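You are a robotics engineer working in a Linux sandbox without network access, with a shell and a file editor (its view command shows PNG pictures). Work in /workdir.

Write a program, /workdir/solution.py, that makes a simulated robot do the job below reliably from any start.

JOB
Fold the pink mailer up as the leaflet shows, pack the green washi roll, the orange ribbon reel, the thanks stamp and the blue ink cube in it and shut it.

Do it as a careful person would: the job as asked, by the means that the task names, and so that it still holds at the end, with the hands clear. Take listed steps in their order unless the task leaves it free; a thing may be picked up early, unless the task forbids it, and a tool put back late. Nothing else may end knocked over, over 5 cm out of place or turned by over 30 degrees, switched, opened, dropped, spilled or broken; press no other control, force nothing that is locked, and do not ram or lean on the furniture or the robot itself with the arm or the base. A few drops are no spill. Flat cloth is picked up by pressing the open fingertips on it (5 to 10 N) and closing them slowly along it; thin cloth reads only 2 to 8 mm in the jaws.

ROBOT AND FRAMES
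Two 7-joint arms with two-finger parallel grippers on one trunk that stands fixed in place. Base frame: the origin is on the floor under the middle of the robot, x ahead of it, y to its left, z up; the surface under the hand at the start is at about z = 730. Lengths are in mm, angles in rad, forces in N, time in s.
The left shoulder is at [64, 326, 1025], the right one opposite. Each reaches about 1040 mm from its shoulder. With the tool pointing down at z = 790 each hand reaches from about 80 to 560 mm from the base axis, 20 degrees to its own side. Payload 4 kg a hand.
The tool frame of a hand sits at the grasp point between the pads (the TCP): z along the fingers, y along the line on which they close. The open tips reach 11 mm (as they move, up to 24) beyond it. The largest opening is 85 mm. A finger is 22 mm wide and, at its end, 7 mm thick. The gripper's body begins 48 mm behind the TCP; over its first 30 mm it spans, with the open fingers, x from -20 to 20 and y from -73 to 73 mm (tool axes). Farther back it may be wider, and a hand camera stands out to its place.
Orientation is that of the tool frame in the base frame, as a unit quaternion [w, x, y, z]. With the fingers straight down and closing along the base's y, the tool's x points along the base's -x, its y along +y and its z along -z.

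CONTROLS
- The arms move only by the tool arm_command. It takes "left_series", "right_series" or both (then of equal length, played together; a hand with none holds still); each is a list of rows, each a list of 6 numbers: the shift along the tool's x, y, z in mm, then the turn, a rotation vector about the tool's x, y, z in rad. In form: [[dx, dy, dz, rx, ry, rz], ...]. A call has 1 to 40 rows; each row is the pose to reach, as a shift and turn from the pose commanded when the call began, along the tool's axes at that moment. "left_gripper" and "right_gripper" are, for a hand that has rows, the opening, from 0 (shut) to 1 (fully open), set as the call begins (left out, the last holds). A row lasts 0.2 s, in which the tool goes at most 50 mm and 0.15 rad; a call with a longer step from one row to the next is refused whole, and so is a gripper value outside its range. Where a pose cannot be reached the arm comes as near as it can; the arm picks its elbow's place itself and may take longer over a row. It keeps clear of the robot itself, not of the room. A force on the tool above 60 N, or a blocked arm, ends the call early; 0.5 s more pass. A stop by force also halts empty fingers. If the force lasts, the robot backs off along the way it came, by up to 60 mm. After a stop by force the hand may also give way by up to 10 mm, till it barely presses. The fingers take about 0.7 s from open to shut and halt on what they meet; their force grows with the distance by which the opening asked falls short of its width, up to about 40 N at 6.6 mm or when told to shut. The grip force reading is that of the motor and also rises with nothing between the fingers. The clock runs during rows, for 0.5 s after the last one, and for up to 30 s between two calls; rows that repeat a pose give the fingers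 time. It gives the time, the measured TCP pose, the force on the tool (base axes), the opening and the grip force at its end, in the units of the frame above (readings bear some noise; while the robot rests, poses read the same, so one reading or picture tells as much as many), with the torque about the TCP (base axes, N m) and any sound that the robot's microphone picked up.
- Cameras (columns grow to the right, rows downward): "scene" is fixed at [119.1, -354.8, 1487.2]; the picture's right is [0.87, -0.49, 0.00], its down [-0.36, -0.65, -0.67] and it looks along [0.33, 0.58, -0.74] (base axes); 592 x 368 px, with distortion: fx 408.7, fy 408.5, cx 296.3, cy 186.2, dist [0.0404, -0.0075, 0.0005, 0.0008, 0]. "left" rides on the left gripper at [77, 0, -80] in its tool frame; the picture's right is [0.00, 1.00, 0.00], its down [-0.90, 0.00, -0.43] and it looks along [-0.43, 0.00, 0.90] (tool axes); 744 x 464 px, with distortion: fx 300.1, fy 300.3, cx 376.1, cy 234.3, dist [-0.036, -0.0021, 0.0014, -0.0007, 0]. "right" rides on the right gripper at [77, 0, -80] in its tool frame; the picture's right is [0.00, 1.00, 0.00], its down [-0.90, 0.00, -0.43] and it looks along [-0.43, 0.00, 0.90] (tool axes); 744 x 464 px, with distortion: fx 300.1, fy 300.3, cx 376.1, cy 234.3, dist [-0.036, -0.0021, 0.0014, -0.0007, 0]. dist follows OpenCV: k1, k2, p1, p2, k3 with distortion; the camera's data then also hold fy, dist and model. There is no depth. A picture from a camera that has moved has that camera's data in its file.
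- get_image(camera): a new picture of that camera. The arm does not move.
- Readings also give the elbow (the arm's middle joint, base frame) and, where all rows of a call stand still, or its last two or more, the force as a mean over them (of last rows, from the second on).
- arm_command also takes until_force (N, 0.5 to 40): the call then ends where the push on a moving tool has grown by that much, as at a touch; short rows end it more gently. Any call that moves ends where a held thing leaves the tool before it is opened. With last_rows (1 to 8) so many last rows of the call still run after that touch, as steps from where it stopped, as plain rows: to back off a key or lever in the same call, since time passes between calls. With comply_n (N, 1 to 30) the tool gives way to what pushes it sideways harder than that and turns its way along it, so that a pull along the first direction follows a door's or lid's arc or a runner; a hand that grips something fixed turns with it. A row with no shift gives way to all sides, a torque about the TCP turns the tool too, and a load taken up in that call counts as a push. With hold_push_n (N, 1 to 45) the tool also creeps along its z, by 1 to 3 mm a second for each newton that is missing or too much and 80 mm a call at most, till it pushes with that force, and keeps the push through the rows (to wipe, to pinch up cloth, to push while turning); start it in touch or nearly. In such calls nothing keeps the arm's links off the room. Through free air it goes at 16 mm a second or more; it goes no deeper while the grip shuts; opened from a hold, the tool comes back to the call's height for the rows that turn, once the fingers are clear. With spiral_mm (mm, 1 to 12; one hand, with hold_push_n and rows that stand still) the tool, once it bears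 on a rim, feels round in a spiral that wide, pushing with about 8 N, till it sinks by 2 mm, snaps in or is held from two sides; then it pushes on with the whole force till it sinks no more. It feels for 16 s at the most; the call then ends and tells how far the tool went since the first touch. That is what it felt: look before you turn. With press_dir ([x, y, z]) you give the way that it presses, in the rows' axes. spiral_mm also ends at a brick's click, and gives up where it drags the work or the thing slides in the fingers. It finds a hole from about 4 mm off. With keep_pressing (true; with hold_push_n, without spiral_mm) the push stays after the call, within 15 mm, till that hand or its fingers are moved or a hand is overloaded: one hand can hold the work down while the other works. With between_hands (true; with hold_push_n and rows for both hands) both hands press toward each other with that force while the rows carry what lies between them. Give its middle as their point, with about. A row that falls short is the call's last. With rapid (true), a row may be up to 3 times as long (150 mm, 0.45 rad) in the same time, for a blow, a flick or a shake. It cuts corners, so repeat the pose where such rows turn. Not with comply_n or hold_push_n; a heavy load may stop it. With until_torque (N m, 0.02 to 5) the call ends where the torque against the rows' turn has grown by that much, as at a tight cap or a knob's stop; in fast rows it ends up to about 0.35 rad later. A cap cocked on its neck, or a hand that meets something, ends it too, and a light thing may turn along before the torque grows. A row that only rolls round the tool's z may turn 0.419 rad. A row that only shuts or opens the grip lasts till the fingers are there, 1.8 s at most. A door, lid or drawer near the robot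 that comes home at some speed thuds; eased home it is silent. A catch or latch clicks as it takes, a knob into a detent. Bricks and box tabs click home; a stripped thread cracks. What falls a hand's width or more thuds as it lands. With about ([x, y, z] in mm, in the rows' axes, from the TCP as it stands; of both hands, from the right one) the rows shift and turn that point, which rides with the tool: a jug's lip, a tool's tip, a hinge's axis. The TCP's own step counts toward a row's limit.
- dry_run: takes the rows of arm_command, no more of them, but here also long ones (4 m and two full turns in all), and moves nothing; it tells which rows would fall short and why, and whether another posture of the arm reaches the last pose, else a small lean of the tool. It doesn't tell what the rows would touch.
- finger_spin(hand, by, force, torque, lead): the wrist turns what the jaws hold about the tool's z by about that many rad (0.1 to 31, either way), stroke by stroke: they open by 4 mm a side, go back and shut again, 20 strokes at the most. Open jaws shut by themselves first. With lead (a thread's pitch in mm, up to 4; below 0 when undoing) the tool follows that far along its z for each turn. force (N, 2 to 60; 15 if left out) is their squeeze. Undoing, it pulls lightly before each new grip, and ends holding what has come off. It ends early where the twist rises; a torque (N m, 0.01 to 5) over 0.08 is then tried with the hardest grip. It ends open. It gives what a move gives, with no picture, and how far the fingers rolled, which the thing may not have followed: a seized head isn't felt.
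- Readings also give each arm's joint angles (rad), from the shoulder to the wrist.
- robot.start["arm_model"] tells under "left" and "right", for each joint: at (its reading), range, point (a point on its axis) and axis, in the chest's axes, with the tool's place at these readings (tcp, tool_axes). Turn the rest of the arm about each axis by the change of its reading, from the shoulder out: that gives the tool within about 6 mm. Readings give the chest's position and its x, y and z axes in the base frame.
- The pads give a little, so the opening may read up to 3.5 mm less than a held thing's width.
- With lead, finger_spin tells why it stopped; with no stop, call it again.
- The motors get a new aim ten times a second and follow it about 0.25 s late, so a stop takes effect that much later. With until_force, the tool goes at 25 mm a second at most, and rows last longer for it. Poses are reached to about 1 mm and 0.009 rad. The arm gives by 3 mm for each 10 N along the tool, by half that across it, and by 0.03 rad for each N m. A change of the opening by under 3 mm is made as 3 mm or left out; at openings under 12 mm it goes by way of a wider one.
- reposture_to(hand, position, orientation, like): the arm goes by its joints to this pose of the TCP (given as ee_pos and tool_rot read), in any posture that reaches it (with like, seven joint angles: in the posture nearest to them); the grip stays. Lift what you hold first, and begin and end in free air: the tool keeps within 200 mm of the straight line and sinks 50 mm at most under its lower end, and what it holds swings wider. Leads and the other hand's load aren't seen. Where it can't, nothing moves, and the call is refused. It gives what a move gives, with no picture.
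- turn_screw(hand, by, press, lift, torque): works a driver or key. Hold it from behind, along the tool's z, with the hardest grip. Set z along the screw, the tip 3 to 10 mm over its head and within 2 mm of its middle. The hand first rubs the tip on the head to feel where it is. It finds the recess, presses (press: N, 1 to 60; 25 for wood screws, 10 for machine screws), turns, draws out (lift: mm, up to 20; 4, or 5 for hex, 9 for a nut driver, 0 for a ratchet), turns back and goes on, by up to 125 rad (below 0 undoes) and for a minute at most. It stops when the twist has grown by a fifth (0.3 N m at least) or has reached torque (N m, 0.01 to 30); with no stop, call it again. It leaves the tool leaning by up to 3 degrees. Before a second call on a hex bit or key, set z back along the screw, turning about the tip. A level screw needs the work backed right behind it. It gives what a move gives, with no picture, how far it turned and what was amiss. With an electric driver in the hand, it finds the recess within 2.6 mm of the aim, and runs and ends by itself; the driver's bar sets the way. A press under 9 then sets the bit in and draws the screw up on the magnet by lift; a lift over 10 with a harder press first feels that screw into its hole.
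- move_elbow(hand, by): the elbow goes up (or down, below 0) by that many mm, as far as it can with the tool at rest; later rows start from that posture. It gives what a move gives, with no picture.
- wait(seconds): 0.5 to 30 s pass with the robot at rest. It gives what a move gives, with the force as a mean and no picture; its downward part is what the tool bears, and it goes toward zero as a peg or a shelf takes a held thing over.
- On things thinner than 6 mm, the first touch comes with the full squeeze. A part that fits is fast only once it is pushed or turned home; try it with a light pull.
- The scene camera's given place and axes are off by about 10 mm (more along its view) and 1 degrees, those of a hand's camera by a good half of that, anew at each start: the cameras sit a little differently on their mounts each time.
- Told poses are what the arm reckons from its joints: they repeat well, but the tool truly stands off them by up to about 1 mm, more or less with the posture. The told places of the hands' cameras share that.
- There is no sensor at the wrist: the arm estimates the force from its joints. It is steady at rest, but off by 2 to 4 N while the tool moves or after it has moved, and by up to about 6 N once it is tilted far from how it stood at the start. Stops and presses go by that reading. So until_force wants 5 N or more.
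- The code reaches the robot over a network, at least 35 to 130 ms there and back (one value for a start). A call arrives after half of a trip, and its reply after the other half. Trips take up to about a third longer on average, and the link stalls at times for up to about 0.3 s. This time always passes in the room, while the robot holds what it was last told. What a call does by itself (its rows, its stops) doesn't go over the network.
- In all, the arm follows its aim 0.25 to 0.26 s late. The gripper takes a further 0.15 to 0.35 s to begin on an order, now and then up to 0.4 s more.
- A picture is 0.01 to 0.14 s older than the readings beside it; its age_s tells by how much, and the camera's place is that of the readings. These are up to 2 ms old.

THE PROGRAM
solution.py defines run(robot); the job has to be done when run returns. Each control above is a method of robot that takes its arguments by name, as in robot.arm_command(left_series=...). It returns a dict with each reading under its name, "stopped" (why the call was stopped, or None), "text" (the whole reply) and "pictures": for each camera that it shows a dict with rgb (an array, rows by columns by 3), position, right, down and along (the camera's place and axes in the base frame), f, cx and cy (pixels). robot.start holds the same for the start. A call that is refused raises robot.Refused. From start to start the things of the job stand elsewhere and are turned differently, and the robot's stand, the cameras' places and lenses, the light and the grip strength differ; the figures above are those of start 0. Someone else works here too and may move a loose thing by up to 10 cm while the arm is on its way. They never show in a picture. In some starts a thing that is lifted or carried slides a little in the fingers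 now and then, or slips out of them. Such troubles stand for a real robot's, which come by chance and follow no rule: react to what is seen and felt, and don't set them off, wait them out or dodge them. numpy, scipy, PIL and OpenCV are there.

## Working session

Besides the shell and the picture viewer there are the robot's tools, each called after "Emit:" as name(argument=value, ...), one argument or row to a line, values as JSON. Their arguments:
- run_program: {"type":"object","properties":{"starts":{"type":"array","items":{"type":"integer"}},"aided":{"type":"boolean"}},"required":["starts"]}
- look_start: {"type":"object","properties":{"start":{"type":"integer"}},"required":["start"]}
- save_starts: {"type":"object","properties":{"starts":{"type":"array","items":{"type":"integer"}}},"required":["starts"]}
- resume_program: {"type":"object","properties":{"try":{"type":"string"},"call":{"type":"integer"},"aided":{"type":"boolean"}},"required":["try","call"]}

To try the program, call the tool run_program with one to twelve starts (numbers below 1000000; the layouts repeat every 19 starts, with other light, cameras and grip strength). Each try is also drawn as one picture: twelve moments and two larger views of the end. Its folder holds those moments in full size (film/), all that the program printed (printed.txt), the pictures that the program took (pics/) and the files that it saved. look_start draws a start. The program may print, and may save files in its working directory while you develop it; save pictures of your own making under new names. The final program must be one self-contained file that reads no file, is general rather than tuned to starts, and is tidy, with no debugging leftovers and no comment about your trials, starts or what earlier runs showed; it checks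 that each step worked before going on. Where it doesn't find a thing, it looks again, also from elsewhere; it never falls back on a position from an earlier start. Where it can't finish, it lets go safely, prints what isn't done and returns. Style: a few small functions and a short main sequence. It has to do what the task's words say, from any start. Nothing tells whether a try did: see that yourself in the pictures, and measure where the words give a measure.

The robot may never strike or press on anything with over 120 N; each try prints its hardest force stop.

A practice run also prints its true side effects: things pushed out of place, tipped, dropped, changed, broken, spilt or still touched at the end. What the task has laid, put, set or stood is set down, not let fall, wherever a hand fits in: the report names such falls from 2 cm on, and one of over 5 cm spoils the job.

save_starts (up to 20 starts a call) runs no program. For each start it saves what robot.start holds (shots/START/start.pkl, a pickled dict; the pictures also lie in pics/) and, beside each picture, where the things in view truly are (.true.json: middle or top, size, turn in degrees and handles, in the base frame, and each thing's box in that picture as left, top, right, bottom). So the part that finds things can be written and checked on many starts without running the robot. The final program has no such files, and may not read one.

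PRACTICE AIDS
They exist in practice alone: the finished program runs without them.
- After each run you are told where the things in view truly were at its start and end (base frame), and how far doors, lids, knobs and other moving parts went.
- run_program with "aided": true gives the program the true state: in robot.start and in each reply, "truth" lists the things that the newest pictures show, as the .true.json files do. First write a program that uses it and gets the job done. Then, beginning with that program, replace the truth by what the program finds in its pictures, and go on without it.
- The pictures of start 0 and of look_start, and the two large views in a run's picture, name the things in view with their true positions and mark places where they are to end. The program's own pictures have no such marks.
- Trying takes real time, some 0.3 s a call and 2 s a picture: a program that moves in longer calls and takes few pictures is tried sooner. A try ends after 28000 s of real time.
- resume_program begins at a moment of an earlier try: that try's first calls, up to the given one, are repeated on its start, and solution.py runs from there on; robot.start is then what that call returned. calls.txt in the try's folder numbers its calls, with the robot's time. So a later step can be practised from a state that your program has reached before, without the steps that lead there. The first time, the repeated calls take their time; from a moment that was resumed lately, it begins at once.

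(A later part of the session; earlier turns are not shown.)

```bash
cd /workdir && cat src/a_geom.py && cat mk.py && cat tmp/x_pack.py && cat tmp/absent.py && ls runs | tail -30
```

```text
"""Folds the pink mailer, packs the four things in it and shuts it.

Lengths are in mm, angles in degrees. The mailer's own frame has u toward the lid, v to the left
and z up from the table. A hand's pose is [x, y, z of the shut fingertips, heading of its camera,
lean toward x, lean toward y].
"""
import re
from contextlib import suppress

import cv2
import numpy as np
from scipy.optimize import minimize
from scipy.spatial.transform import Rotation

X, Y, Z = np.eye(3)
TABLE = 730.0
TIP = 24.0
HAND = {1: 'left', -1: 'right'}
HANDS = ('left', 'right')
RIGHT_SHOULDER = np.array([64, -326, 1025])


class Blocked(Exception):
    """A hand has not got where it was sent, or has lost its hold."""


# ---------------------------------------------------------------- geometry

def sin(deg):
    return np.sin(np.radians(deg))


def cos(deg):
    return np.cos(np.radians(deg))


def rot(axis, deg=1.0):
    return cv2.Rodrigues(np.asarray(axis, float) * np.radians(deg))[0]


def axes(pose):
    return rot([-pose[5], pose[4], 0]) @ rot(Z, pose[3] - 180) @ np.diag([-1.0, 1, -1])


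def tool_axes(reading, hand):
    return Rotation.from_quat(np.roll(reading[hand + '_tool_rot'], -1)).as_matrix()


def tcp(pose):
    return pose[:3] - TIP * axes(pose)[:, 2]


def pose_of(point, tool, near):
    """The pose with this TCP and these tool axes whose heading is nearest to near."""
    up = -tool[:, 2]
    side = np.hypot(up[0], up[1])
    lean = up[:2] / max(side, 1e-9) * np.degrees(np.arctan2(side, up[2]))
    camera = rot([lean[1], -lean[0], 0]) @ tool[:, 0]
    heading = np.degrees(np.arctan2(camera[1], camera[0]))
    return np.r_[point + TIP * tool[:, 2], near + (heading - near + 180) % 360 - 180, lean]


def shortening(width):
    """How far the open fingertips stand back from their shut place."""
    return 57 - np.sqrt(57 ** 2 - (width / 2 - 5) ** 2) if width > 10 else 0.0


class Frame:
    """A place on the table. Called with a point in it, it gives a hand's pose."""

    def __init__(self, x, y, yaw=0.0):
        self.origin, self.yaw, self.turn = np.array([x, y, TABLE]), yaw, rot(Z, yaw)

    def __call__(self, point, heading, lean=(0, 0), width=0, pitch=0, corner=(0, 0)):
        """pitch leans the hand toward its camera; corner picks the spot of the tips (tool x, y) that is placed."""
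        place = self.origin + self.turn @ point
        tool = axes([0, 0, 0, heading + self.yaw, *(self.turn[:2, :2] @ lean)]) @ rot(Y, -pitch)
        return pose_of(place - tool @ [*corner, TIP - shortening(width)], tool, heading + self.yaw)

    def touch(self, point, push, heading, lean):
        """The pose in which the shut fingertips, pushing that way, just reach the point."""
        across, along, _ = np.abs(push @ axes([0, 0, 0, heading, *lean]))
        return self(point - push * (11 * across + 6.5 * along), heading, lean)

    def tilted(self, pose, u, z, deg):
        """The pose tilted toward the lid about the line along v through u, z."""
        turn, pivot = rot(self.turn @ Y, deg), self.origin + self.turn @ [u, 0, z]
        return pose_of(pivot + turn @ (tcp(pose) - pivot), turn @ axes(pose), pose[3])


def die_cut():
    """The blank's panels: name -> parent, a point on the crease, the crease's axis, outline."""
    def whole(half):
        return half + [(u, -v) for u, v in half[::-1]]

    panels = {'base': (None, None, None, whole([(-64, 98), (64, 98)])),
              'front': ('base', (-64, 0), Y, whole([(-126.8, 95), (-64, 95)])),
              'back': ('base', (64, 0), -Y, whole([(64, 95), (127.5, 95)])),
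              'lid': ('back', (127, 0), -Y, whole([(127, 88), (252, 88)])),
              'tuck': ('lid', (252, 0), -Y, whole([(252, 83), (291, 82.5), (302, 77), (308, 65)]))}
    ear = [(67, 95), (125, 95), (122.8, 130), (109, 155), (67, 155)]
    inner = whole([(168, 61), (229.5, 58), (229.5, 46), (232, 43), (232, 24), (229.5, 21)])
    wing = [(130.5, 87), (245.5, 87), (226.5, 141.5), (183, 141.5), (154, 124), (143, 114.5), (135.7, 105)]
    for s, side in HAND.items():
        for name, parent, crease, outline in (
                ('front_ear', 'front', 95, [(-u, v) for u, v in ear]),
                ('back_ear', 'back', 95, ear),
                ('outer', 'base', 98, [(-65.5, 98), (65.5, 98), (65.5, 161), (-65.5, 161)]),
                ('top', side + '_outer', 161, [(-61, 161), (61, 161), (61, 168), (-61, 168)]),
                ('inner', side + '_top', 168, [(u, v) for v, u in inner]),
                ('wing', 'lid', 87, wing)):
            panels[f'{side}_{name}'] = (parent, (0, s * crease), s * X, [(u, s * v) for u, v in outline])
    return panels


PANELS = die_cut()


def placements(state):
    """Each panel's turn and shift in the base frame, for the mailer's place and crease angles."""
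    placed = {'base': (rot(Z, state['yaw']), np.array([state['x'], state['y'], TABLE + 1.5]))}
    for name, (parent, point, axis, _) in list(PANELS.items())[1:]:
        (turn, shift), fold, crease = placed[parent], rot(axis, state[name]), np.r_[point, 0]
        placed[name] = turn @ fold, shift + turn @ (crease - fold @ crease)
    return placed


def edge_samples(outline):
    """Points along an outline and the outward normal at each."""
    corners = np.array(outline, float)
    way = np.sign(cv2.contourArea(corners.astype(np.float32), True))
    points, normals = [], []
    for a, b in zip(corners, np.roll(corners, -1, 0)):
        length = np.linalg.norm(b - a)
        for share in np.arange(3, length - 2, 5) / length:
            points.append([*(a + share * (b - a)), 0])
            normals.append(np.array([b[1] - a[1], a[0] - b[0], 0]) * way / length)
    return np.array(points), np.array(normals)


def rim(outline):
    """An outline with points put in between, so that it can bend in a picture."""
    corners = np.c_[outline, np.zeros(len(outline))]
    return np.vstack([np.linspace(a, b, int(np.linalg.norm(b - a) / 15) + 1, endpoint=False)
                      for a, b in zip(corners, np.roll(corners, -1, 0))])


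CORNERS = {name: rim(panel[3]) for name, panel in PANELS.items()}
EDGES = {name: edge_samples(panel[3]) for name, panel in PANELS.items()}


#!/usr/bin/env python
"""mk.py final | dev [fix=1] [tries=2] [last=99] [skip=1,2] [resume=RUN:STEP] [extra=file]"""
import sys, glob
o = dict(a.split('=') for a in sys.argv[2:])
s = ''.join(open(f).read() for f in sorted(glob.glob('/workdir/src/[a-y]_*.py')))
if sys.argv[1] == 'dev':
    res = None
    if 'resume' in o:
        r, k = o['resume'].split(':'); d = glob.glob(f'/workdir/runs/{r}*')[0]
        res = [m for m in map(eval, open(d + '/marks.txt')) if m['step'] == int(k)][0]; print(d, 'call', res['call'], res['what'])
    s += f"\nFIX, TRIES, LAST, SKIP, RESUME = {o.get('fix', 1)}, {o.get('tries', 2)}, {o.get('last', 99)}, [{o.get('skip', '')}], {res!r}\n" + open('/workdir/src/z_dev.py').read()
    if 'extra' in o: s += open(o['extra']).read()
compile(s, 'solution.py', 'exec'); open('/workdir/solution.py', 'w').write(s); print(len(s.split('\n')), 'lines')

def fake(job):
    job.moved_to(Frame(440, 130)); job.stand_by(1); return True
STEPS[1:] = [('fake', fake), *STEPS[16:17]]
import sys,glob,pickle,cv2,numpy as np
from multiprocessing import Pool
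sys.path.insert(0,'/workdir/tmp'); import final070 as S
src=open('/workdir/tmp/final070.py').read()
exec(src.replace("best = (0.12, None)","best = (0.0, None)").replace("return best[1] and sharpen(thing, view, state, np.array(best[1]))","return best"),S.__dict__)
def one(f):
    r=pickle.load(open(f,'rb'))
    if r['kind']!='thing': return []
    rec=r['views'][-1]; pic={**rec['picture'],'rgb':cv2.imdecode(rec['picture']['rgb'],1)}
    st=r['after']; v=S.View('right',pic,rec['reading'],st); out=[]
    p=rec['reading']['right_ee_pos']; box=np.array([st['x'],st['y']])
    post=abs(p[0]-box[0]+60)<15 and abs(p[1]-box[1]+30)<15 and p[2]>850
    if not post and p[2]<980: return []
    for th in S.THINGS:
        t=np.array(r['things'][th.name]['centre'][:2]); inside=np.abs(t-box).max()<90
        if post: sc,pl=S.find_thing(th,v,st,box,(50,80))
        else: sc,pl=S.find_thing(th,v,st,r['middle'],r['reach'])
        err=np.linalg.norm(np.array(pl[:2])-t) if pl else -1
        out.append(('post' if post else 'seek',th.name.split()[-1],bool(inside),round(float(sc),2),round(err),f.split('runs/')[1]))
    return out
if __name__=='__main__':
    R=sum(Pool(8).map(one,sorted(glob.glob('/workdir/runs/067_*/look_[23]*.pkl'))),[])
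    for kind in ('post','seek'):
      for n in ('roll','reel','stamp','cube'):
        for inside in (True,False):
            L=[x for x in R if x[:3]==(kind,n,inside)]
            good=[x[3] for x in L if 0<=x[4]<8]; bad=sorted([(x[3],x[5]) for x in L if not 0<=x[4]<8])[::-1]
            print(kind,n,'in' if inside else 'out',len(L),'right:',len(good),(min(good),max(good)) if good else '','wrong top',bad[:2])
067_start402
067_start403
067_start406
067_start407
067_start408
067_start409
067_start411
067_start413
067_start417
067_start436
068_start406
069_start222
069_start329
069_start409
069_start411
069_start417
069_start440
069_start441
069_start442
070_start1000
070_start1001
070_start1002
070_start1003
070_start1004
070_start1005
070_start1006
070_start1007
070_start1008
070_start1009
071_start1002
```

```bash
cd /workdir && cat src/e_fold.py
```

```text
# ---------------------------------------------------------------- folding the tray of the box

def front_holding_pose(box):
    return Frame(*box((8, -10, 0), 0)[:2], min(box.yaw, 0))((0, 0, 10), 30, (10, 28))


def survey(job):
    """Finds the flat blank, and how the cameras sit on the hands, from pictures all round it."""
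    job.left.unfold(np.array([450, 330, 980, 45, 0, 0.0]), [0, .4, 0, 1.5, 0, 1.3, 1.0])
    job.right.unfold(np.array([420, -150, 980, 120, 0, 0.0]), [0, .4, 0, 1.5, 0, 1.3, 1.5])
    job.moved_to(Frame(430, (200, 80, 300, 150)[job.attempt]))
    views, place = [], {'x': 30, 'y': 30, 'yaw': 10}
    for tour in (lambda: (job.lookout(1, 250), job.lookout(-1, 250)),
                 lambda: (np.r_[job.box((110, 80, 170), 0)[:3], 10, 0, 15], job.lookout(-1, 130)),
                 lambda: (raised(front_holding_pose(job.box), 130), job.box((-142, -30, 120), 90, (8, -15)))):
        for hand, pose in zip(job.hands.values(), tour()):
            hand.go(pose, jaws=0)
        views += [hand.view() for hand in job.hands.values()]
        search(job.state, views[-2:], place)
        if not (250 < job.state['x'] < 620 and -50 < job.state['y'] < 420):
            return False
    mounts = dict(zip(mount('left') + mount('right'), [5, 5, 5, .6, .6, .6] * 2))
    for _ in range(2):
        agreeing = refine(job.state, views, {**place, **mounts}, {**job.state, **dict.fromkeys(mounts, 0)})
    job.found_at = job.state['x']
    return min(agreeing) >= 25


def lift_edge(hand, box, crease, out, width, now, heading, aside, push, arcs):
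    """Presses the fingertips against a flat panel's edge and carries it up by friction. Returns whether they kept to it.

    out leads from the crease to that edge. Each arc is its first and last angle and that of the push.
    """
    def tips(a, far=0, high=0):
        point = crease + (width * cos(a) + far) * out + (width * sin(a) + high + 11 * sin(aside)) * Z
        return box.touch(point, -out, heading, -8 * out[:2] - (0, aside))

    now = max(now - 5, 0)
    hand.go(raised(tips(now, 9), 110), jaws=0)
    hand.go(*[tips(now, *way) for way in ((9, 30), (9, 15), (9, 3), (9, -1.5), (5, -1.5), (0, -1.5), (-4, -1.5), (-8, -1.5), (-8, -4))])
    hand.go(still=5, hold_push_n=push, press_dir=box.turn @ -out)
    start = tips(now, 0, -4)
    for first, last, slant in arcs:
        if last > now and np.linalg.norm(hand.pose()[:3] - start[:3]) < 12 + first / 4:
            arc = [tips(a) for a in range(first, last + 1, 3) if a >= now]
            hand.aim, start = start, arc[-1]
            hand.go(*arc, hold_push_n=push, press_dir=box.turn @ (-out * cos(slant) - Z * sin(slant)))
    return np.linalg.norm(hand.pose()[:3] - start[:3]) < 35


def hold_for_front(job):
    """Holds the base down, braced against a push from the front, and makes sure that the blank still lies where it was seen."""
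    hand, pose, ahead = job.left, front_holding_pose(job.box), job.box.turn @ X
    if not hand.holds_down(pose):
        hand.hold_down(pose, 28, back=0)
        hand.go(shifted(hand.aim, (hand.read('ft_force') @ ahead - 10) / 1.6 * ahead), step=3, still=3,
                hold_push_n=42, keep_pressing=True, press_dir=-Z)
        job.look()
        if not hand.holds_down(front_holding_pose(job.box)):
            raise Blocked('the blank has moved')


def lift_front(job):
    hold_for_front(job)
    box, hand = job.box, job.right
    kept = lift_edge(hand, box, np.array([-64, -30, 0]), -X, 62.5, job.state['front'], 90, 15, 21, [(0, 57, 20)])
    hand.go(shifted(hand.aim, box.turn @ (-8, 0, 12)), shifted(hand.aim, box.turn @ (-70, 0, 30)), step=20)
    if not kept:
        job.withdraw()
    job.look({'front': 29 if kept else 3})
    return job.state['front'] > 15


def crease_front(job):
    if job.state['front'] < 15 and not lift_front(job):
        return False
    hold_for_front(job)
    box, now = job.box, job.state['front']

    def tips(u, z):
        return box.touch((u, -45, max(z, 6)), X, 90, (-5, -20))

    job.right.go(tips(-82 - 62.5 * cos(now), 80), tips(-80 - 62.5 * cos(now), 62.5 * sin(now) - 20),
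                 *[tips(-66 - 62.5 * cos(a), 62.5 * sin(a) - 20) for a in np.arange(now, 91, 7)],
                 *[tips(-63 - 42 * cos(a), 42 * sin(a)) for a in range(100, 131, 10)], jaws=0)
    job.right.go(tips(-60, 45), tips(-100, 45), tips(-120, 110))
    job.look({'front': 67})
    return job.state['front'] > 50


def front_grip(box, z=20.5, u=-64):
    return box((u, -45, z), 90, (0, -30))


def lift_back(job):
    """Draws the blank to the working place, holds the back wall down and swings the base up like a book's cover."""
    box, u, left, right = job.box, -64 - 35 * cos(job.state['front']), job.left, job.right
    place, final = Frame(max(job.found_at - 85, 350), 305), Frame(410, 305)
    left.rise()
    left.go(place((118, -10, 190), 0, (25, 25)))
    right.go(front_grip(box, 95, u), front_grip(box, 20, u), jaws=60)
    right.pinch(1.5, 6)
    right.go(front_grip(Frame(*place.origin[:2], box.yaw)), front_grip(place), step=20, turn=4)
    job.moved_to(place)
    right.pinch(1.5, 6)
    left.hold_down(place((116, -10, 10), 0, (20, 25)), 28)

    def swung(a):
        return shifted(place.tilted(front_grip(place), -64, 0, a * .22), [128 - 128 * cos(a), 0, 128 * sin(a)])

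    right.go(*[swung(a) for a in (*range(10, 91, 10), 80, 68, 56, 44)])
    left.go(shifted(left.aim, 25 * Z), place((140, 120, 110), 0, (15, 30)), place((120, 200, 200), 30, (10, 30)))
    right.go(*[swung(a) for a in (33, 22, 11, 0)], front_grip(final))
    right.go(jaws=60, still=2)
    right.rise()
    job.moved_to(final)
    job.look({'back': 35, 'front': 64}, slack=8)
    return job.state['back'] > 15


def crease_back(job):
    """Swings the lid over by its far edge, which bends the back wall well past upright."""
    box, now = job.box, job.state['back']

    def tips(a, behind=0, above=0):
        lean, far = (np.interp(a, [30, 90], [-8, 0]), 15), np.interp(a, [90, 150], [222, 150])
        u, z = (244 * cos(a) + 2, 244 * sin(a) - 25) if a <= 90 else (far * cos(a) + 2 * sin(a), far * sin(a) - 2 * cos(a))
        return box.touch((64 + u + behind, -20, z + above), -X, 180, lean)

    job.right.hold_down(box((0, -200, 12), 90, (0, -28), width=60), jaws=60)
    job.left.go(box((120, 170, 290), 150, (0, 20)), tips(now, -70, 90), tips(now, 24, 55), tips(now, 24), jaws=0)
    job.left.go(*[tips(a) for a in (*np.arange(now, 91, 9), 99, 108, 117, 126, 135, 144)])
    job.left.go(*[tips(a) for a in (135, 126, 114, 102, 90, 80, 70)], tips(70, 15, 80), box((120, 170, 290), 180, (0, 20)), job.lookout(1))
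    job.look({'back': 62, 'lid': 8})
    return job.state['back'] > 50


def hold_base(job, side):
    """Has the hand of this side hold the base down, and the other one stand by."""
    pose = job.box((5, 14 * side, 10), 180, (-10, 22 * side))
    if not job.hands[side].holds_down(pose):
        job.stand_by(-side)
        job.hands[side].hold_down(pose)
        job.look()


def fold_ear(job, side, end):
    """Sweeps an ear in from behind. end is -1 for the front wall and 1 for the back wall."""
    hold_base(job, -side)
    box, hand, name = job.box, job.hands[side], f"{HAND[side]}_{'back' if end > 0 else 'front'}_ear"

    def tips(a):
        along, push = np.array([-end * sin(a), side * cos(a), 0]), np.array([-end * cos(a), -side * sin(a), 0])
        lean = (np.interp(a, [20, 80, 140], [0, -10, -16]) * (end > 0), side * np.interp(a, [20, 130], [46 if end > 0 else 25, 20]))
        return box.touch(np.array([end * 64, side * 95, 28]) + 44 * along - 1.5 * push, push, 180, lean)

    behind = shifted(tips(0), box.turn @ (end * 45, 0, 0))
    hand.go(shifted(behind, box.turn @ (0, side * (70 if end > 0 else 20), 60)), behind, *[tips(a) for a in range(-15, 151, 15)], jaws=0)
    hand.go(tips(120), tips(90), tips(60), box((end * 10, side * 190, 100), 180, (0, side * 30)), job.lookout(side))
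    job.look({name: 72})
    return job.state[name] > 45


def lift_inner(job, side):
    hold_base(job, -side)
    box, hand, name = job.box, job.hands[side], HAND[side] + '_inner'
    lift_edge(hand, box, np.array([0, side * 165, 0]), side * Y, 65, job.state[name], 180, 0, 12, [(0, 45, 20), (48, 84, 65), (87, 120, 100)])
    hand.go(shifted(hand.aim, 25 * Z), box((0, side * 235, 85), 180), job.lookout(side))
    job.look({name: 72})
    return 50 < job.state[name] < 100


def lift_outer(job, side):
    """Pinches the raised inner wall and lifts the outer wall by it."""
    hold_base(job, -side)
    box, hand, name, now = job.box, job.hands[side], HAND[side], job.state[HAND[side] + '_inner']

    def grip(outer, inner, far=38):
        v, z = 98 + 70 * cos(outer) + far * cos(outer + inner), 1.5 + 70 * sin(outer) + far * sin(outer + inner)
        return box((0, side * v, z), 180, (0, side * (90 - outer - inner)))

    hand.go(grip(0, now, 100), grip(0, now), jaws=43)
    hand.pinch(1.5, 6)
    hand.go(*[grip(a, np.interp(a, [0, 30], [now, 55])) for a in range(5, 51, 5)], *[grip(a, 60) for a in (42, 34, 24)])
    hand.go(jaws=43, still=2)
    hand.go(grip(24, 60, 90), job.lookout(side))
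    job.look({name + '_outer': 22, name + '_inner': 59})
    return job.state[name + '_outer'] > 12


def astride(box, side, v, z, lean, width, u=0, pitch=0):
    """The pose of jaws across a side wall whose outer fingertip is at v, z."""
    return box((u, side * (v - width / 2 * cos(lean)), z + width / 2 * sin(lean)), 180, (0, side * lean), width, pitch)


def behind_outer(angle, far=52):
    """v and z of a point on the outer face of the outer wall."""
    return 98 + far * cos(angle) + 2 * sin(angle), far * sin(angle) - 2 * cos(angle)


def crease_outer(job, side):
    """Gets a finger under the outer wall and pushes it upright."""
    box, hand, name = job.box, job.hands[side], HAND[side] + '_outer'

    def under(a):
        return astride(box, side, *behind_outer(a, np.interp(a, [20, 50], [59, 52])), np.interp(a, [20, 50], [58, 50]), 85)

    if job.state[name] < 35:
        hand.go(*[astride(box, side, v, z, lean, 85) for v, z, lean in ((235, 100, 35), (225, 45, 50), (190, 15, 58))], jaws=85)
        hand.go(under(15), step=15)
        hand.go(*[under(a) for a in (20, *range(26, 99, 8), 80, 60, 48)])
    hand.go(astride(box, side, *behind_outer(48, 130), 50, 85))
    hand.go(astride(box, side, *behind_outer(48, 115), 50, 44), jaws=44, still=2)
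    job.state[name] = 45


def catch_wall(job, side):
    """Takes both plies of the side wall between the open jaws."""
    job.hands[side].go(*[astride(job.box, side, *behind_outer(a, far), 50, 44, 20, 10)
                         for a, far in ((36, 110), (34, 75), (42, 58), (55, 54), (75, 54))], step=15)


def wall_grip(box, side, z):
    """Jaws across the doubled wall, leaning so that the gripper's body bears on its ridge."""
    return astride(box, side, 100, z, 0, 10, 22, 37)


def is_locked(job, side):
    """Whether a side wall's tabs have clicked home. Each wall has two, and the right one comes first."""
    name, heard = HAND[side], job.clicks > side + 1
    if heard:
        job.state.update({name + '_outer': 90, name + '_top': 86, name + '_inner': 94, name + '_front_ear': 90, name + '_back_ear': 90,
                          'front': 90, 'back': 89})
    return heard


def press_tabs(job, side):
    """Bears on the wall's ridge harder and harder, rolling inward so that the inner fingertip guides the tabs into their slots."""
    box, hand, outward = job.box, job.hands[side], job.box.turn @ (side * Y)
    hand.go(wall_grip(box, side, 24), jaws=9, still=2)
    idle = hand.read('ft_force')
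    hand.go(wall_grip(box, side, 11), step=5)
    for count in range(14):
        felt = hand.read('ft_force') - idle
        if felt[2] > (35 if is_locked(job, side) else 46):
            break
        hand.go(hand.aim + np.r_[np.clip(felt @ outward / 2.5 + .4, -3, 3) * outward - 3 * Z, 0, -outward[:2] * (count < 6)], step=4)
    hand.go(wall_grip(box, side, 19), step=8)


def seat_wall(job, side):
    """Presses a locked wall's ridge level, which takes its tabs right down."""
    hand, ridge = job.hands[side], job.box((0, side * 94, 66), 180)
    hand.go(raised(ridge, 85), jaws=0, still=2)
    hand.go(ridge, step=8)
    hand.go(still=10, hold_push_n=32)
    hand.go(raised(ridge, 85))


def snap_wall(job, side):
    """Rolls the inner wall over, squeezes it to the outer wall and presses it home."""
    box, hand, name = job.box, job.hands[side], HAND[side]
    rolled = [astride(box, side, 100, z, lean, 44, 22, pitch) for z, lean, pitch in ((42, 35, 18), (36, 25, 24), (32, 15, 30), (28, 0, 37))]
    if hand.go(astride(box, side, *behind_outer(90), 50, 44, 20, 12), *rolled, step=12, turn=5, until_force=30):
        raise Blocked('the inner wall has not rolled over')
    with suppress(Blocked):
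        for jaws in (32, 22, 14):
            hand.go(astride(box, side, 100, 27, 0, jaws, 22, 37), jaws=jaws, still=1)
        for _ in range(3):
            if not is_locked(job, side):
                hand.pinch(7, 22, wall_grip(box, side, 27))
                press_tabs(job, side)
    hand.go(jaws=22 if is_locked(job, side) else 70, still=2)
    hand.go(*[astride(box, side, 99.5, z, 0, 10, u, pitch) for z, u, pitch in ((30, 8, 25), (85, -5, 10))])
    if is_locked(job, side):
        seat_wall(job, side)
    else:
        job.state.update({name + '_outer': 48, name + '_top': 15, name + '_inner': 80})
    job.stand_by(side)


def lock_right(job):
    """Locks the right wall while the left hand squeezes the left ears together, which sets the front and back upright."""
    def on_ears(v, z, width):
        return job.box((0, v, z), -90, (-2, 6), width)

    if not is_locked(job, -1):
        hold_base(job, 1)
        crease_outer(job, -1)
        job.left.rise(125)
        job.left.go(job.box((-70, 110, 135), 110), job.box((-70, 110, 135), -50), on_ears(112, 130, 85))
        job.left.go(on_ears(112, 80, 85), jaws=85, still=2)
        job.left.go(on_ears(110, 62, 85), step=6)
        catch_wall(job, -1)
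        for v, z, jaws in ((106, 58, 72), (101, 54, 58), (97, 49, 44), (93, 43, 32)):
            job.left.go(on_ears(v, z, jaws), jaws=jaws, still=2)
        snap_wall(job, -1)
    job.stand_by(1)
    job.look({'left_front_ear': 80, 'left_back_ear': 76} if is_locked(job, -1) else {'front': 72, 'back': 70, 'right_outer': 48})
    return is_locked(job, -1)


def side_grip(box, side, z=36):
    return box((-15 - .36 * z, side * 95, z), 180, (-20, 0))


def grip_side(job, side):
    """Holds the box by a finished side wall."""
    box, hand = job.box, job.hands[side]
    if np.linalg.norm(hand.pose()[:3] - side_grip(box, side)[:3]) > 15:
        hand.go(box((-50, side * 190, 130), 180, (-12, side * 15)), side_grip(box, side, 95), side_grip(box, side), jaws=34)
        hand.pinch(7, 14)


def leave_side(job, side):
    hand = job.hands[side]
    if hand.aim[2] < TABLE + 60:
        hand.go(jaws=30)
        hand.go(side_grip(job.box, side, 95), job.box((-50, side * 190, 140), 180, (-12, side * 20)), job.lookout(side))


def draw_box(job, place):
    grip_side(job, -1)
    job.right.go(side_grip(place, -1), step=30)
    job.moved_to(place)
    job.stand_by(1)
    job.look()


def lock_left(job):
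    if not is_locked(job, 1):
        draw_box(job, Frame(492, 290))
        crease_outer(job, 1)
        catch_wall(job, 1)
        snap_wall(job, 1)
    return is_locked(job, 1)
```

```bash
cd /workdir && grep -l "held thing left" runs/*/log.txt 2>/dev/null | wc -l; grep -h -B1 -A1 "held thing left" runs/*/log.txt | cut -c1-260 | head -80; ls runs/070_start1002 runs/071_start1002; ls runs/070_start1002/pics | tail -40
```

```text
50
[open] t=158 r:(1,-90,38) e(1,5,13) F(1,3,0) w59 | box(-0,-1,1) y0 t0 Ro=78 
  TEXT ['stopped in row 3 (right hand): the held thing left the tool; the commanded pose is now the measured one']
STOPPED stopped in row 3 (right hand): the held thing left the tool; the commanded pose is now the measured one
[up] t=160 r:(-1,-94,115) e(-1,0,-0) F(-1,1,-0) w34 | box(0,0,1) y-1 t0 RFe=66 Ro=51 Ri=55 
--
[f(100, 26, 3)] t=156 r:(1,-56,65) e(-2,-1,1) F(-3,-1,3) w44 | box(1,7,1) y0 t0 B=49 RFe=116 RBe=125 Ri=73 
  TEXT ['stopped in row 4 (right hand): the held thing left the tool; the commanded pose is now the measured one']
STOPPED stopped in row 4 (right hand): the held thing left the tool; the commanded pose is now the measured one
[w32] t=158 r:(1,-58,67) e(-1,-1,1) F(-2,-2,4) w31 | box(1,7,1) y0 t0 B=51 RFe=128 RBe=128 Ro=106 Ri=72 
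--
[w20] t=160 r:(1,-63,68) e(-1,-1,1) F(-2,-2,3) w18 | box(1,6,1) y0 t0 F=56 B=52 RFe=128 RBe=130 Ro=107 Rt=2 Ri=73 
  TEXT ['stopped in row 2 (right hand): the held thing left the tool; the commanded pose is now the measured one']
STOPPED stopped in row 2 (right hand): the held thing left the tool; the commanded pose is now the measured one
[squeeze] t=160 r:(1,-63,68) e(0,-1,1) F(0,-1,3) | box(1,6,1) y0 t0 F=56 RFe=136 RBe=134 Ro=110 Rt=4 Ri=70 
--
[rest] t=71 l:(177,-19,284) e(1,1,-0) F(-0,1,-0) r:(-0,-197,3) e(-2,-1,8) F(-4,-3,25) w61 | box(0,0,2) y1 t0 lid=9 
  TEXT ['stopped in row 3 (right hand): the held thing left the tool; the commanded pose is now the measured one']
STOPPED stopped in row 3 (right hand): the held thing left the tool; the commanded pose is now the measured one
[held] t=81 l:(20,15,4) e(-2,-1,8) F(-5,-1,24) r:(-130,-99,110) e(-1,-0,0) F(0,2,1) | box(0,0,1) y0 t0 B=65 LBe=-1 
--
[f(100, 32, 15)] t=173 l:(1,72,57) e(1,-6,21) F(-9,-8,53) w51 | box(0,0,1) y0 t0 B=61 LFe=100 Lt=1 Li=88 
  TEXT ['stopped in row 3 (left hand): the held thing left the tool; the commanded pose is now the measured one']
STOPPED stopped in row 3 (left hand): the held thing left the tool; the commanded pose is now the measured one
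[f(100, 26, 3)] t=175 l:(3,82,36) e(-1,1,2) F(-3,2,7) w47 | box(0,1,1) y0 t0 B=62 Lt=2 Li=90 
--
[w13] t=201 l:(24,94,28) e(-1,1,0) F(-0,5,0) w11 | box(2,1,2) y-1 t0 RFe=90 RBe=86 Lo=91 Lt=50 Li=126 
  TEXT ['stopped in row 2 (left hand): the held thing left the tool; the commanded pose is now the measured one']
STOPPED stopped in row 2 (left hand): the held thing left the tool; the commanded pose is now the measured one
[down] t=202 l:(25,92,27) e(0,-0,-0) F(1,-1,-0) w15 | box(2,1,1) y-1 t0 Lt=45 Rw=-2 
--
[loose] t=241 r:(18,-95,17) e(-4,-1,-7) F(3,6,10) w14 | box(-4,-2,1) y-1 t0 LFe=86 LBe=81 
  TEXT ['stopped in row 3 (right hand): the held thing left the tool; the commanded pose is now the measured one']
STOPPED stopped in row 3 (right hand): the held thing left the tool; the commanded pose is now the measured one
[palm] t=245 r:(21,-91,16) e(-6,-6,14) F(-13,-12,42) w14 | box(-2,2,1) y0 t0 B=88 LFe=88 LBe=83 Ro=90 
--
[palm] t=297 l:(32,91,39) e(-4,-0,15) F(-7,-0,44) w35 | box(-1,6,1) y0 t0 Lt=83 Li=84 
  TEXT ['stopped in row 1 (left hand): the held thing left the tool; the commanded pose is now the measured one']
STOPPED stopped in row 1 (left hand): the held thing left the tool; the commanded pose is now the measured one
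  TEXT ['stopped in row 4 (left hand): the held thing left the tool; the commanded pose is now the measured one']
STOPPED stopped in row 4 (left hand): the held thing left the tool; the commanded pose is now the measured one
  TEXT ['stopped in row 3 (left hand): the held thing left the tool; the commanded pose is now the measured one']
STOPPED stopped in row 3 (left hand): the held thing left the tool; the commanded pose is now the measured one
  TEXT ['stopped in row 2 (left hand): the held thing left the tool; the commanded pose is now the measured one']
STOPPED stopped in row 2 (left hand): the held thing left the tool; the commanded pose is now the measured one
  TEXT ['stopped in row 1 (left hand): the held thing left the tool; the commanded pose is now the measured one']
STOPPED stopped in row 1 (left hand): the held thing left the tool; the commanded pose is now the measured one
  TEXT ['stopped in row 1 (left hand): the held thing left the tool; the commanded pose is now the measured one']
STOPPED stopped in row 1 (left hand): the held thing left the tool; the commanded pose is now the measured one
  TEXT ['stopped in row 1 (left hand): the held thing left the tool; the commanded pose is now the measured one']
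STOPPED stopped in row 1 (left hand): the held thing left the tool; the commanded pose is now the measured one
  TEXT ['stopped in row 1 (left hand): the held thing left the tool; the commanded pose is now the measured one']
STOPPED stopped in row 1 (left hand): the held thing left the tool; the commanded pose is now the measured one
  TEXT ['stopped in row 1 (left hand): the held thing left the tool; the commanded pose is now the measured one']
STOPPED stopped in row 1 (left hand): the held thing left the tool; the commanded pose is now the measured one
  TEXT ['stopped in row 1 (left hand): the held thing left the tool; the commanded pose is now the measured one']
STOPPED stopped in row 1 (left hand): the held thing left the tool; the commanded pose is now the measured one
  TEXT ['stopped in row 1 (left hand): the held thing left the tool; the commanded pose is now the measured one']
STOPPED stopped in row 1 (left hand): the held thing left the tool; the commanded pose is now the measured one
  TEXT ['stopped in row 1 (left hand): the held thing left the tool; the commanded pose is now the measured one']
STOPPED stopped in row 1 (left hand): the held thing left the tool; the commanded pose is now the measured one
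  TEXT ['stopped in row 1 (left hand): the held thing left the tool; the commanded pose is now the measured one']
STOPPED stopped in row 1 (left hand): the held thing left the tool; the commanded pose is now the measured one
  TEXT ['stopped in row 1 (left hand): the held thing left the tool; the commanded pose is now the measured one']
STOPPED stopped in row 1 (left hand): the held thing left the tool; the commanded pose is now the measured one
  TEXT ['stopped in row 1 (left hand): the held thing left the tool; the commanded pose is now the measured one']
STOPPED stopped in row 1 (left hand): the held thing left the tool; the commanded pose is now the measured one
  TEXT ['stopped in row 1 (left hand): the held thing left the tool; the commanded pose is now the measured one']
STOPPED stopped in row 1 (left hand): the held thing left the tool; the commanded pose is now the measured one
  TEXT ['stopped in row 1 (left hand): the held thing left the tool; the commanded pose is now the measured one']
STOPPED stopped in row 1 (left hand): the held thing left the tool; the commanded pose is now the measured one
  TEXT ['stopped in row 1 (left hand): the held thing left the tool; the commanded pose is now the measured one']
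STOPPED stopped in row 1 (left hand): the held thing left the tool; the commanded pose is now the measured one
  TEXT ['stopped in row 1 (left hand): the held thing left the tool; the commanded pose is now the measured one']
STOPPED stopped in row 1 (left hand): the held thing left the tool; the commanded pose is now the measured one
  TEXT ['stopped in row 1 (left hand): the held thing left the tool; the commanded pose is now the measured one']
STOPPED stopped in row 1 (left hand): the held thing left the tool; the commanded pose is now the measured one
  TEXT ['stopped in row 1 (left hand): the held thing left the tool; the commanded pose is now the measured one']
STOPPED stopped in row 1 (left hand): the held thing left the tool; the commanded pose is now the measured one
  TEXT ['stopped in row 1 (left hand): the held thing left the tool; the commanded pose is now the measured one']
STOPPED stopped in row 1 (left hand): the held thing left the tool; the commanded pose is now the measured one
runs/070_start1002:
calls.txt
film
film.png
pics
printed.txt
solution.py

runs/071_start1002:
calls.txt
film
film.png
pics
printed.txt
solution.py
362_right.json
362_right.png
365_right.json
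365_right.png
367_right.json
367_right.png
369_right.json
369_right.png
373_right.json
373_right.png
375_right.json
375_right.png
377_right.json
377_right.png
379_right.json
379_right.png
384_right.json
384_right.png
386_right.json
386_right.png
388_right.json
388_right.png
397_right.json
397_right.png
401_right.json
401_right.png
403_right.json
403_right.png
405_right.json
405_right.png
407_right.json
407_right.png
411_right.json
411_right.png
413_right.json
413_right.png
415_right.json
415_right.png
417_right.json
417_right.png
```

```bash
cd /workdir && cat dev/pics.py; cat dev/ed.py; grep -n "FIND" runs/067_start406/log.txt
```

```text
#!/usr/bin/env python
"""pics.py RUN CALL...: montage of the pictures of these get_image calls -> tmp/v.png"""
import sys,glob,cv2,numpy as np
d=glob.glob(f'/workdir/runs/{sys.argv[1]}*')[0]
calls=[int(l.split()[0]) for l in open(d+'/calls.txt') if 'get_image' in l]
P=[p for p in sorted(glob.glob(d+'/pics/*.png')) if '/000_' not in p]
assert len(P)==len(calls),(len(P),len(calls))
M=dict(zip(calls,P)); ims=[]
for n in sys.argv[2:]:
    im=cv2.imread(M[int(n)]); cv2.putText(im,n+' '+M[int(n)].split('/')[-1],(10,30),0,.8,(0,0,255),2); ims.append(cv2.resize(im,None,fx=.8,fy=.8))
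while len(ims)%2: ims.append(ims[-1]*0)
cv2.imwrite('/workdir/tmp/v.png',np.vstack([np.hstack(ims[i:i+2]) for i in range(0,len(ims),2)]))
def sub(f, *pairs):
    p=f'/workdir/src/{f}.py'; s=open(p).read()
    for a,b in zip(pairs[::2],pairs[1::2]):
        assert s.count(a)==1,(s.count(a),a); s=s.replace(a,b)
    open(p,'w').write(s)
192:FIND 201 thanks stamp [ 404.3 -152.5   27.1] err -1,0,0
194:FIND 203 thanks stamp [ 405.  -151.7   26.8] err 0,1,-0
196:FIND 205 thanks stamp [ 405.4 -151.    25.6] err 0,2,-1
205:FIND 214 thanks stamp [496.1 167.1  -0.4] err -1,0,-0
208:FIND 217 orange ribbon reel [368.4 -60.8   3.3] err -1,-2,0
210:FIND 219 orange ribbon reel [369.2 -59.4   2.3] err 0,-0,0
212:FIND 221 orange ribbon reel [369.6 -58.9   1.1] err 1,0,0
221:FIND 230 orange ribbon reel [496.2 225.3   2.5] err -1,-1,0
224:FIND 233 blue ink cube [288.7 -90.7  15.4] err 1,-1,0
226:FIND 235 blue ink cube [288.2 -89.8  14.6] err 0,0,-0
228:FIND 237 blue ink cube [287.4 -89.7  14.7] err -1,0,-0
237:FIND 246 blue ink cube [437.  177.4   0.2] err -1,0,0
240:FIND 249 green washi roll [ 323.6 -184.1    1.8] err -0,-0,-0
242:FIND 251 green washi roll [ 324.6 -183.6   -0.2] err 1,0,-0
244:FIND 253 green washi roll None 
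253:FIND 262 green washi roll [439.1 249.8   0.7] err 0,-1,-0
```

```bash
cd /workdir && python dev/pics.py 067_start406 214 230 246 262 && tail -5 runs/070_start1002/printed.txt; grep -n "held thing left" runs/06[0-9]_*/log.txt | cut -c1-200 | head -40
```

```text
Not done: pack the things; fold the left wing; fold the tuck flap; fold the right wing; tuck the flap in; press the lid shut
Not packed: thanks stamp
runs/060_start210/log.txt:51:  56 t109 r(-1,-199,85;91) e(-2,-4,-25) F(1,-2,-1) w60 | box(0,0,2) y0  !! stopped in row 3 (right hand): the held thing left the tool; cmd=meas
runs/060_start210/log.txt:140:  148 t283 r(22,-96,17;181) e(-0,2,12) F(2,-2,1) w10 | box(-0,-1,1) y1 Rt=59  !! stopped in row 1 (right hand): the held thing left the tool; cmd=meas
runs/060_start210/log.txt:141:  149 t285 r(22,-96,17;181) e(0,2,12) F(0,-2,2) w10 | box(-0,-0,1) y1 Rt=63 Ri=116  !! stopped in row 4 (right hand): the held thing left the tool; cmd=meas
runs/060_start210/log.txt:150:  158 t295 r(22,-96,15;181) e(-0,-1,-4) F(2,-1,-0) w10 | box(-0,-0,2) y-0  !! stopped in row 6 (right hand): the held thing left the tool; cmd=meas
runs/060_start210/log.txt:176:  185 t344 l(22,95,18;180) e(0,-0,7) F(-0,-3,2) w11 | box(0,-1,2) y0  !! stopped in row 3 (left hand): the held thing left the tool; cmd=meas
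runs/060_start210/log.txt:276:  279 t508 l(59,58,99;90) e(-0,0,1) F(-2,1,-1) w19 | box(1,0,2) y-1 Li=88 Lw=155  !! stopped in row 3 (left hand): the held thing left the tool; cmd=meas
runs/060_start218/log.txt:51:  56 t121 r(-1,-198,87;91) e(-2,-4,-23) F(-1,-1,-1) w50 | box(1,-1,1) y-1  !! stopped in row 3 (right hand): the held thing left the tool; cmd=meas
runs/060_start218/log.txt:150:  158 t304 r(23,-98,16;181) e(1,-3,-3) F(-1,-0,2) w10 | box(1,-3,1) y0  !! stopped in row 6 (right hand): the held thing left the tool; cmd=meas
runs/060_start218/log.txt:157:  165 t312 r(21,-94,16;182) e(-1,5,14) F(-1,-2,2) w10 | box(-1,1,1) y0  !! stopped in row 1 (right hand): the held thing left the tool; cmd=meas
runs/060_start218/log.txt:190:  199 t370 l(23,95,16;180) e(1,0,8) F(-0,-2,2) w10 | box(-1,-0,2) y-0 Lt=74 Li=106  !! stopped in row 1 (left hand): the held thing left the tool; cmd=meas
runs/060_start220/log.txt:51:  56 t110 r(0,-199,86;91) e(-3,-4,-24) F(-1,1,-2) w60 | box(0,0,2) y0  !! stopped in row 3 (right hand): the held thing left the tool; cmd=meas
runs/060_start220/log.txt:138:  146 t279 r(23,-96,17;181) e(1,-1,6) F(-0,-1,4) w10 | box(-0,-0,1) y0 Rt=62 Ri=118  !! stopped in row 3 (right hand): the held thing left the tool; cmd=meas
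runs/060_start220/log.txt:149:  157 t289 r(22,-95,15;181) e(-0,0,-4) F(-1,2,2) w10 | box(-1,1,2) y0  !! stopped in row 5 (right hand): the held thing left the tool; cmd=meas
runs/060_start220/log.txt:175:  184 t338 l(22,94,18;181) e(0,-1,7) F(1,-2,3) w9 | box(-2,-1,2) y1 Lt=60 Li=120  !! stopped in row 3 (left hand): the held thing left the tool; cmd=meas
runs/060_start221/log.txt:51:  56 t114 r(-1,-199,77;92) e(-2,-3,-33) F(2,-1,1) w60 | box(-0,-1,2) y0  !! stopped in row 3 (right hand): the held thing left the tool; cmd=meas
runs/060_start221/log.txt:133:  141 t278 r(23,-84,30;182) e(1,0,3) F(2,-0,-0) w32 | box(-1,-0,2) y-0 Ri=139  !! stopped in row 2 (right hand): the held thing left the tool; cmd=meas
runs/060_start221/log.txt:141:  149 t288 r(23,-96,17;182) e(1,2,12) F(-1,0,2) w10 | box(-1,-0,1) y-0 Rt=69 Ri=111  !! stopped in row 1 (right hand): the held thing left the tool; cmd=meas
runs/060_start221/log.txt:148:  156 t296 r(22,-96,18;182) e(0,-1,-1) F(1,-2,-1) w10 | box(-1,-0,3) y-0 t1  !! stopped in row 5 (right hand): the held thing left the tool; cmd=meas
runs/060_start221/log.txt:176:  185 t345 l(22,96,15;181) e(-0,0,10) F(0,-1,4) w10 | box(-1,-0,2) y-0 Lt=85 Li=95  !! heard: click, click !! stopped in row 1 (left hand): the held thing left the tool; 
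runs/060_start221/log.txt:179:  188 t349 l(21,96,14;180) e(-1,-0,15) F(-1,-1,4) w11 | box(-1,-0,2) y-0 Lt=93 Li=87  !! stopped in row 1 (left hand): the held thing left the tool; cmd=meas
runs/060_start221/log.txt:180:  189 t351 l(22,96,14;180) e(-0,0,15) F(-2,-2,7) w10 | box(-1,-0,2) y-0  !! stopped in row 5 (left hand): the held thing left the tool; cmd=meas
runs/060_start221/log.txt:181:  190 t352 l(22,96,14;180) e(-0,-0,15) F(-2,-1,5) w10 | box(-1,-0,2) y-0  !! stopped in row 4 (left hand): the held thing left the tool; cmd=meas
runs/060_start221/log.txt:182:  191 t354 l(22,96,14;180) e(-0,0,15) F(-1,-0,5) w10 | box(-1,-0,2) y-0  !! stopped in row 4 (left hand): the held thing left the tool; cmd=meas
runs/060_start221/log.txt:183:  192 t355 l(22,97,14;180) e(0,-1,3) F(-1,-0,4) w10 | box(-1,-0,2) y-0  !! stopped in row 1 (left hand): the held thing left the tool; cmd=meas
runs/060_start221/log.txt:185:  194 t358 l(22,97,14;180) e(-0,-0,6) F(1,-1,5) w11 | box(-1,1,1) y-0  !! stopped in row 1 (left hand): the held thing left the tool; cmd=meas
runs/060_start221/log.txt:191:  200 t363 l(23,96,18;180) e(1,1,-1) F(0,-0,-1) w10 | box(-1,-0,3) y-0 t1  !! stopped in row 4 (left hand): the held thing left the tool; cmd=meas
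runs/060_start221/log.txt:275:  280 t498 l(58,58,98;90) e(-0,0,1) F(0,1,-1) w20 | box(-0,0,1) y-0 Lw=154  !! stopped in row 3 (left hand): the held thing left the tool; cmd=meas
runs/060_start222/log.txt:84:  89 t182 r(0,-198,84;91) e(-3,-3,-26) F(-1,0,-3) w60 | box(-0,-0,2) y-1  !! stopped in row 3 (right hand): the held thing left the tool; cmd=meas
runs/060_start222/log.txt:172:  180 t359 r(23,-96,18;181) e(1,1,10) F(-2,-3,-0) w10 | box(-0,-0,1) y1 LFe=91 Rt=61 Ri=118  !! stopped in row 1 (right hand): the held thing left the tool; cmd=meas
runs/060_start222/log.txt:180:  188 t367 r(21,-95,17;181) e(-1,-0,-2) F(-1,-1,-3) w10 | box(-1,-0,2) y-0  !! stopped in row 5 (right hand): the held thing left the tool; cmd=meas
runs/060_start222/log.txt:206:  215 t417 l(22,94,18;181) e(-0,-1,7) F(-3,-3,3) w10 | box(-2,-0,2) y0 Lt=60  !! stopped in row 3 (left hand): the held thing left the tool; cmd=meas
runs/060_start222/log.txt:296:  301 t559 l(59,58,98;90) e(-1,-0,0) F(-1,-2,2) w18 | box(1,1,2) y-0 Lw=157 cube(31,30,12;-90,t0)  !! stopped in row 3 (left hand): the held thing left the tool; cmd=meas
runs/060_start224/log.txt:51:  56 t122 r(-1,-197,84;92) e(-3,-4,-26) F(0,-0,0) w60 | box(-0,-1,2) y0  !! stopped in row 3 (right hand): the held thing left the tool; cmd=meas
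runs/060_start224/log.txt:143:  151 t296 r(24,-97,17;182) e(2,6,21) F(1,-3,-1) w10 | box(2,-1,1) y0 LFe=90 Rt=64  !! stopped in row 2 (right hand): the held thing left the tool; cmd=meas
runs/060_start224/log.txt:148:  156 t302 r(22,-97,16;182) e(0,-2,-3) F(-0,-1,-3) w10 | box(1,-2,2) y0  !! stopped in row 5 (right hand): the held thing left the tool; cmd=meas
runs/060_start224/log.txt:175:  184 t355 l(22,94,15;181) e(-0,-1,7) F(1,-2,1) w10 | box(-1,-1,2) y1 Lt=82 Li=99  !! heard: click, click !! stopped in row 1 (left hand): the held thing left the tool; c
runs/060_start224/log.txt:304:  309 t588 r(-56,10,86;-87) e(-0,0,0) F(0,-0,1) w37 | box(-10,2,1) y-0 lid=77 tuck=100 cube(25,31,12;90,t0) stamp(19,-31,12;180,t0) roll(-37,54,12;-155,t0) reel(-38,-21,1
runs/060_start225/log.txt:51:  56 t122 r(-0,-198,86;92) e(-3,-3,-24) F(-1,-1,-0) w59 | box(0,-1,1) y-0  !! stopped in row 3 (right hand): the held thing left the tool; cmd=meas
runs/060_start225/log.txt:144:  152 t300 r(22,-95,14;183) e(0,9,21) F(-3,-2,1) w10 | box(0,0,2) y-0 LFe=88 LBe=83 Rt=90 Ri=90  !! stopped in row 1 (right hand): the held thing left the tool; cmd=meas
runs/060_start225/log.txt:148:  156 t306 r(23,-96,18;182) e(1,-1,-1) F(-2,-0,-3) w10 | box(0,-1,3) y-0 t1  !! stopped in row 5 (right hand): the held thing left the tool; cmd=meas
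```

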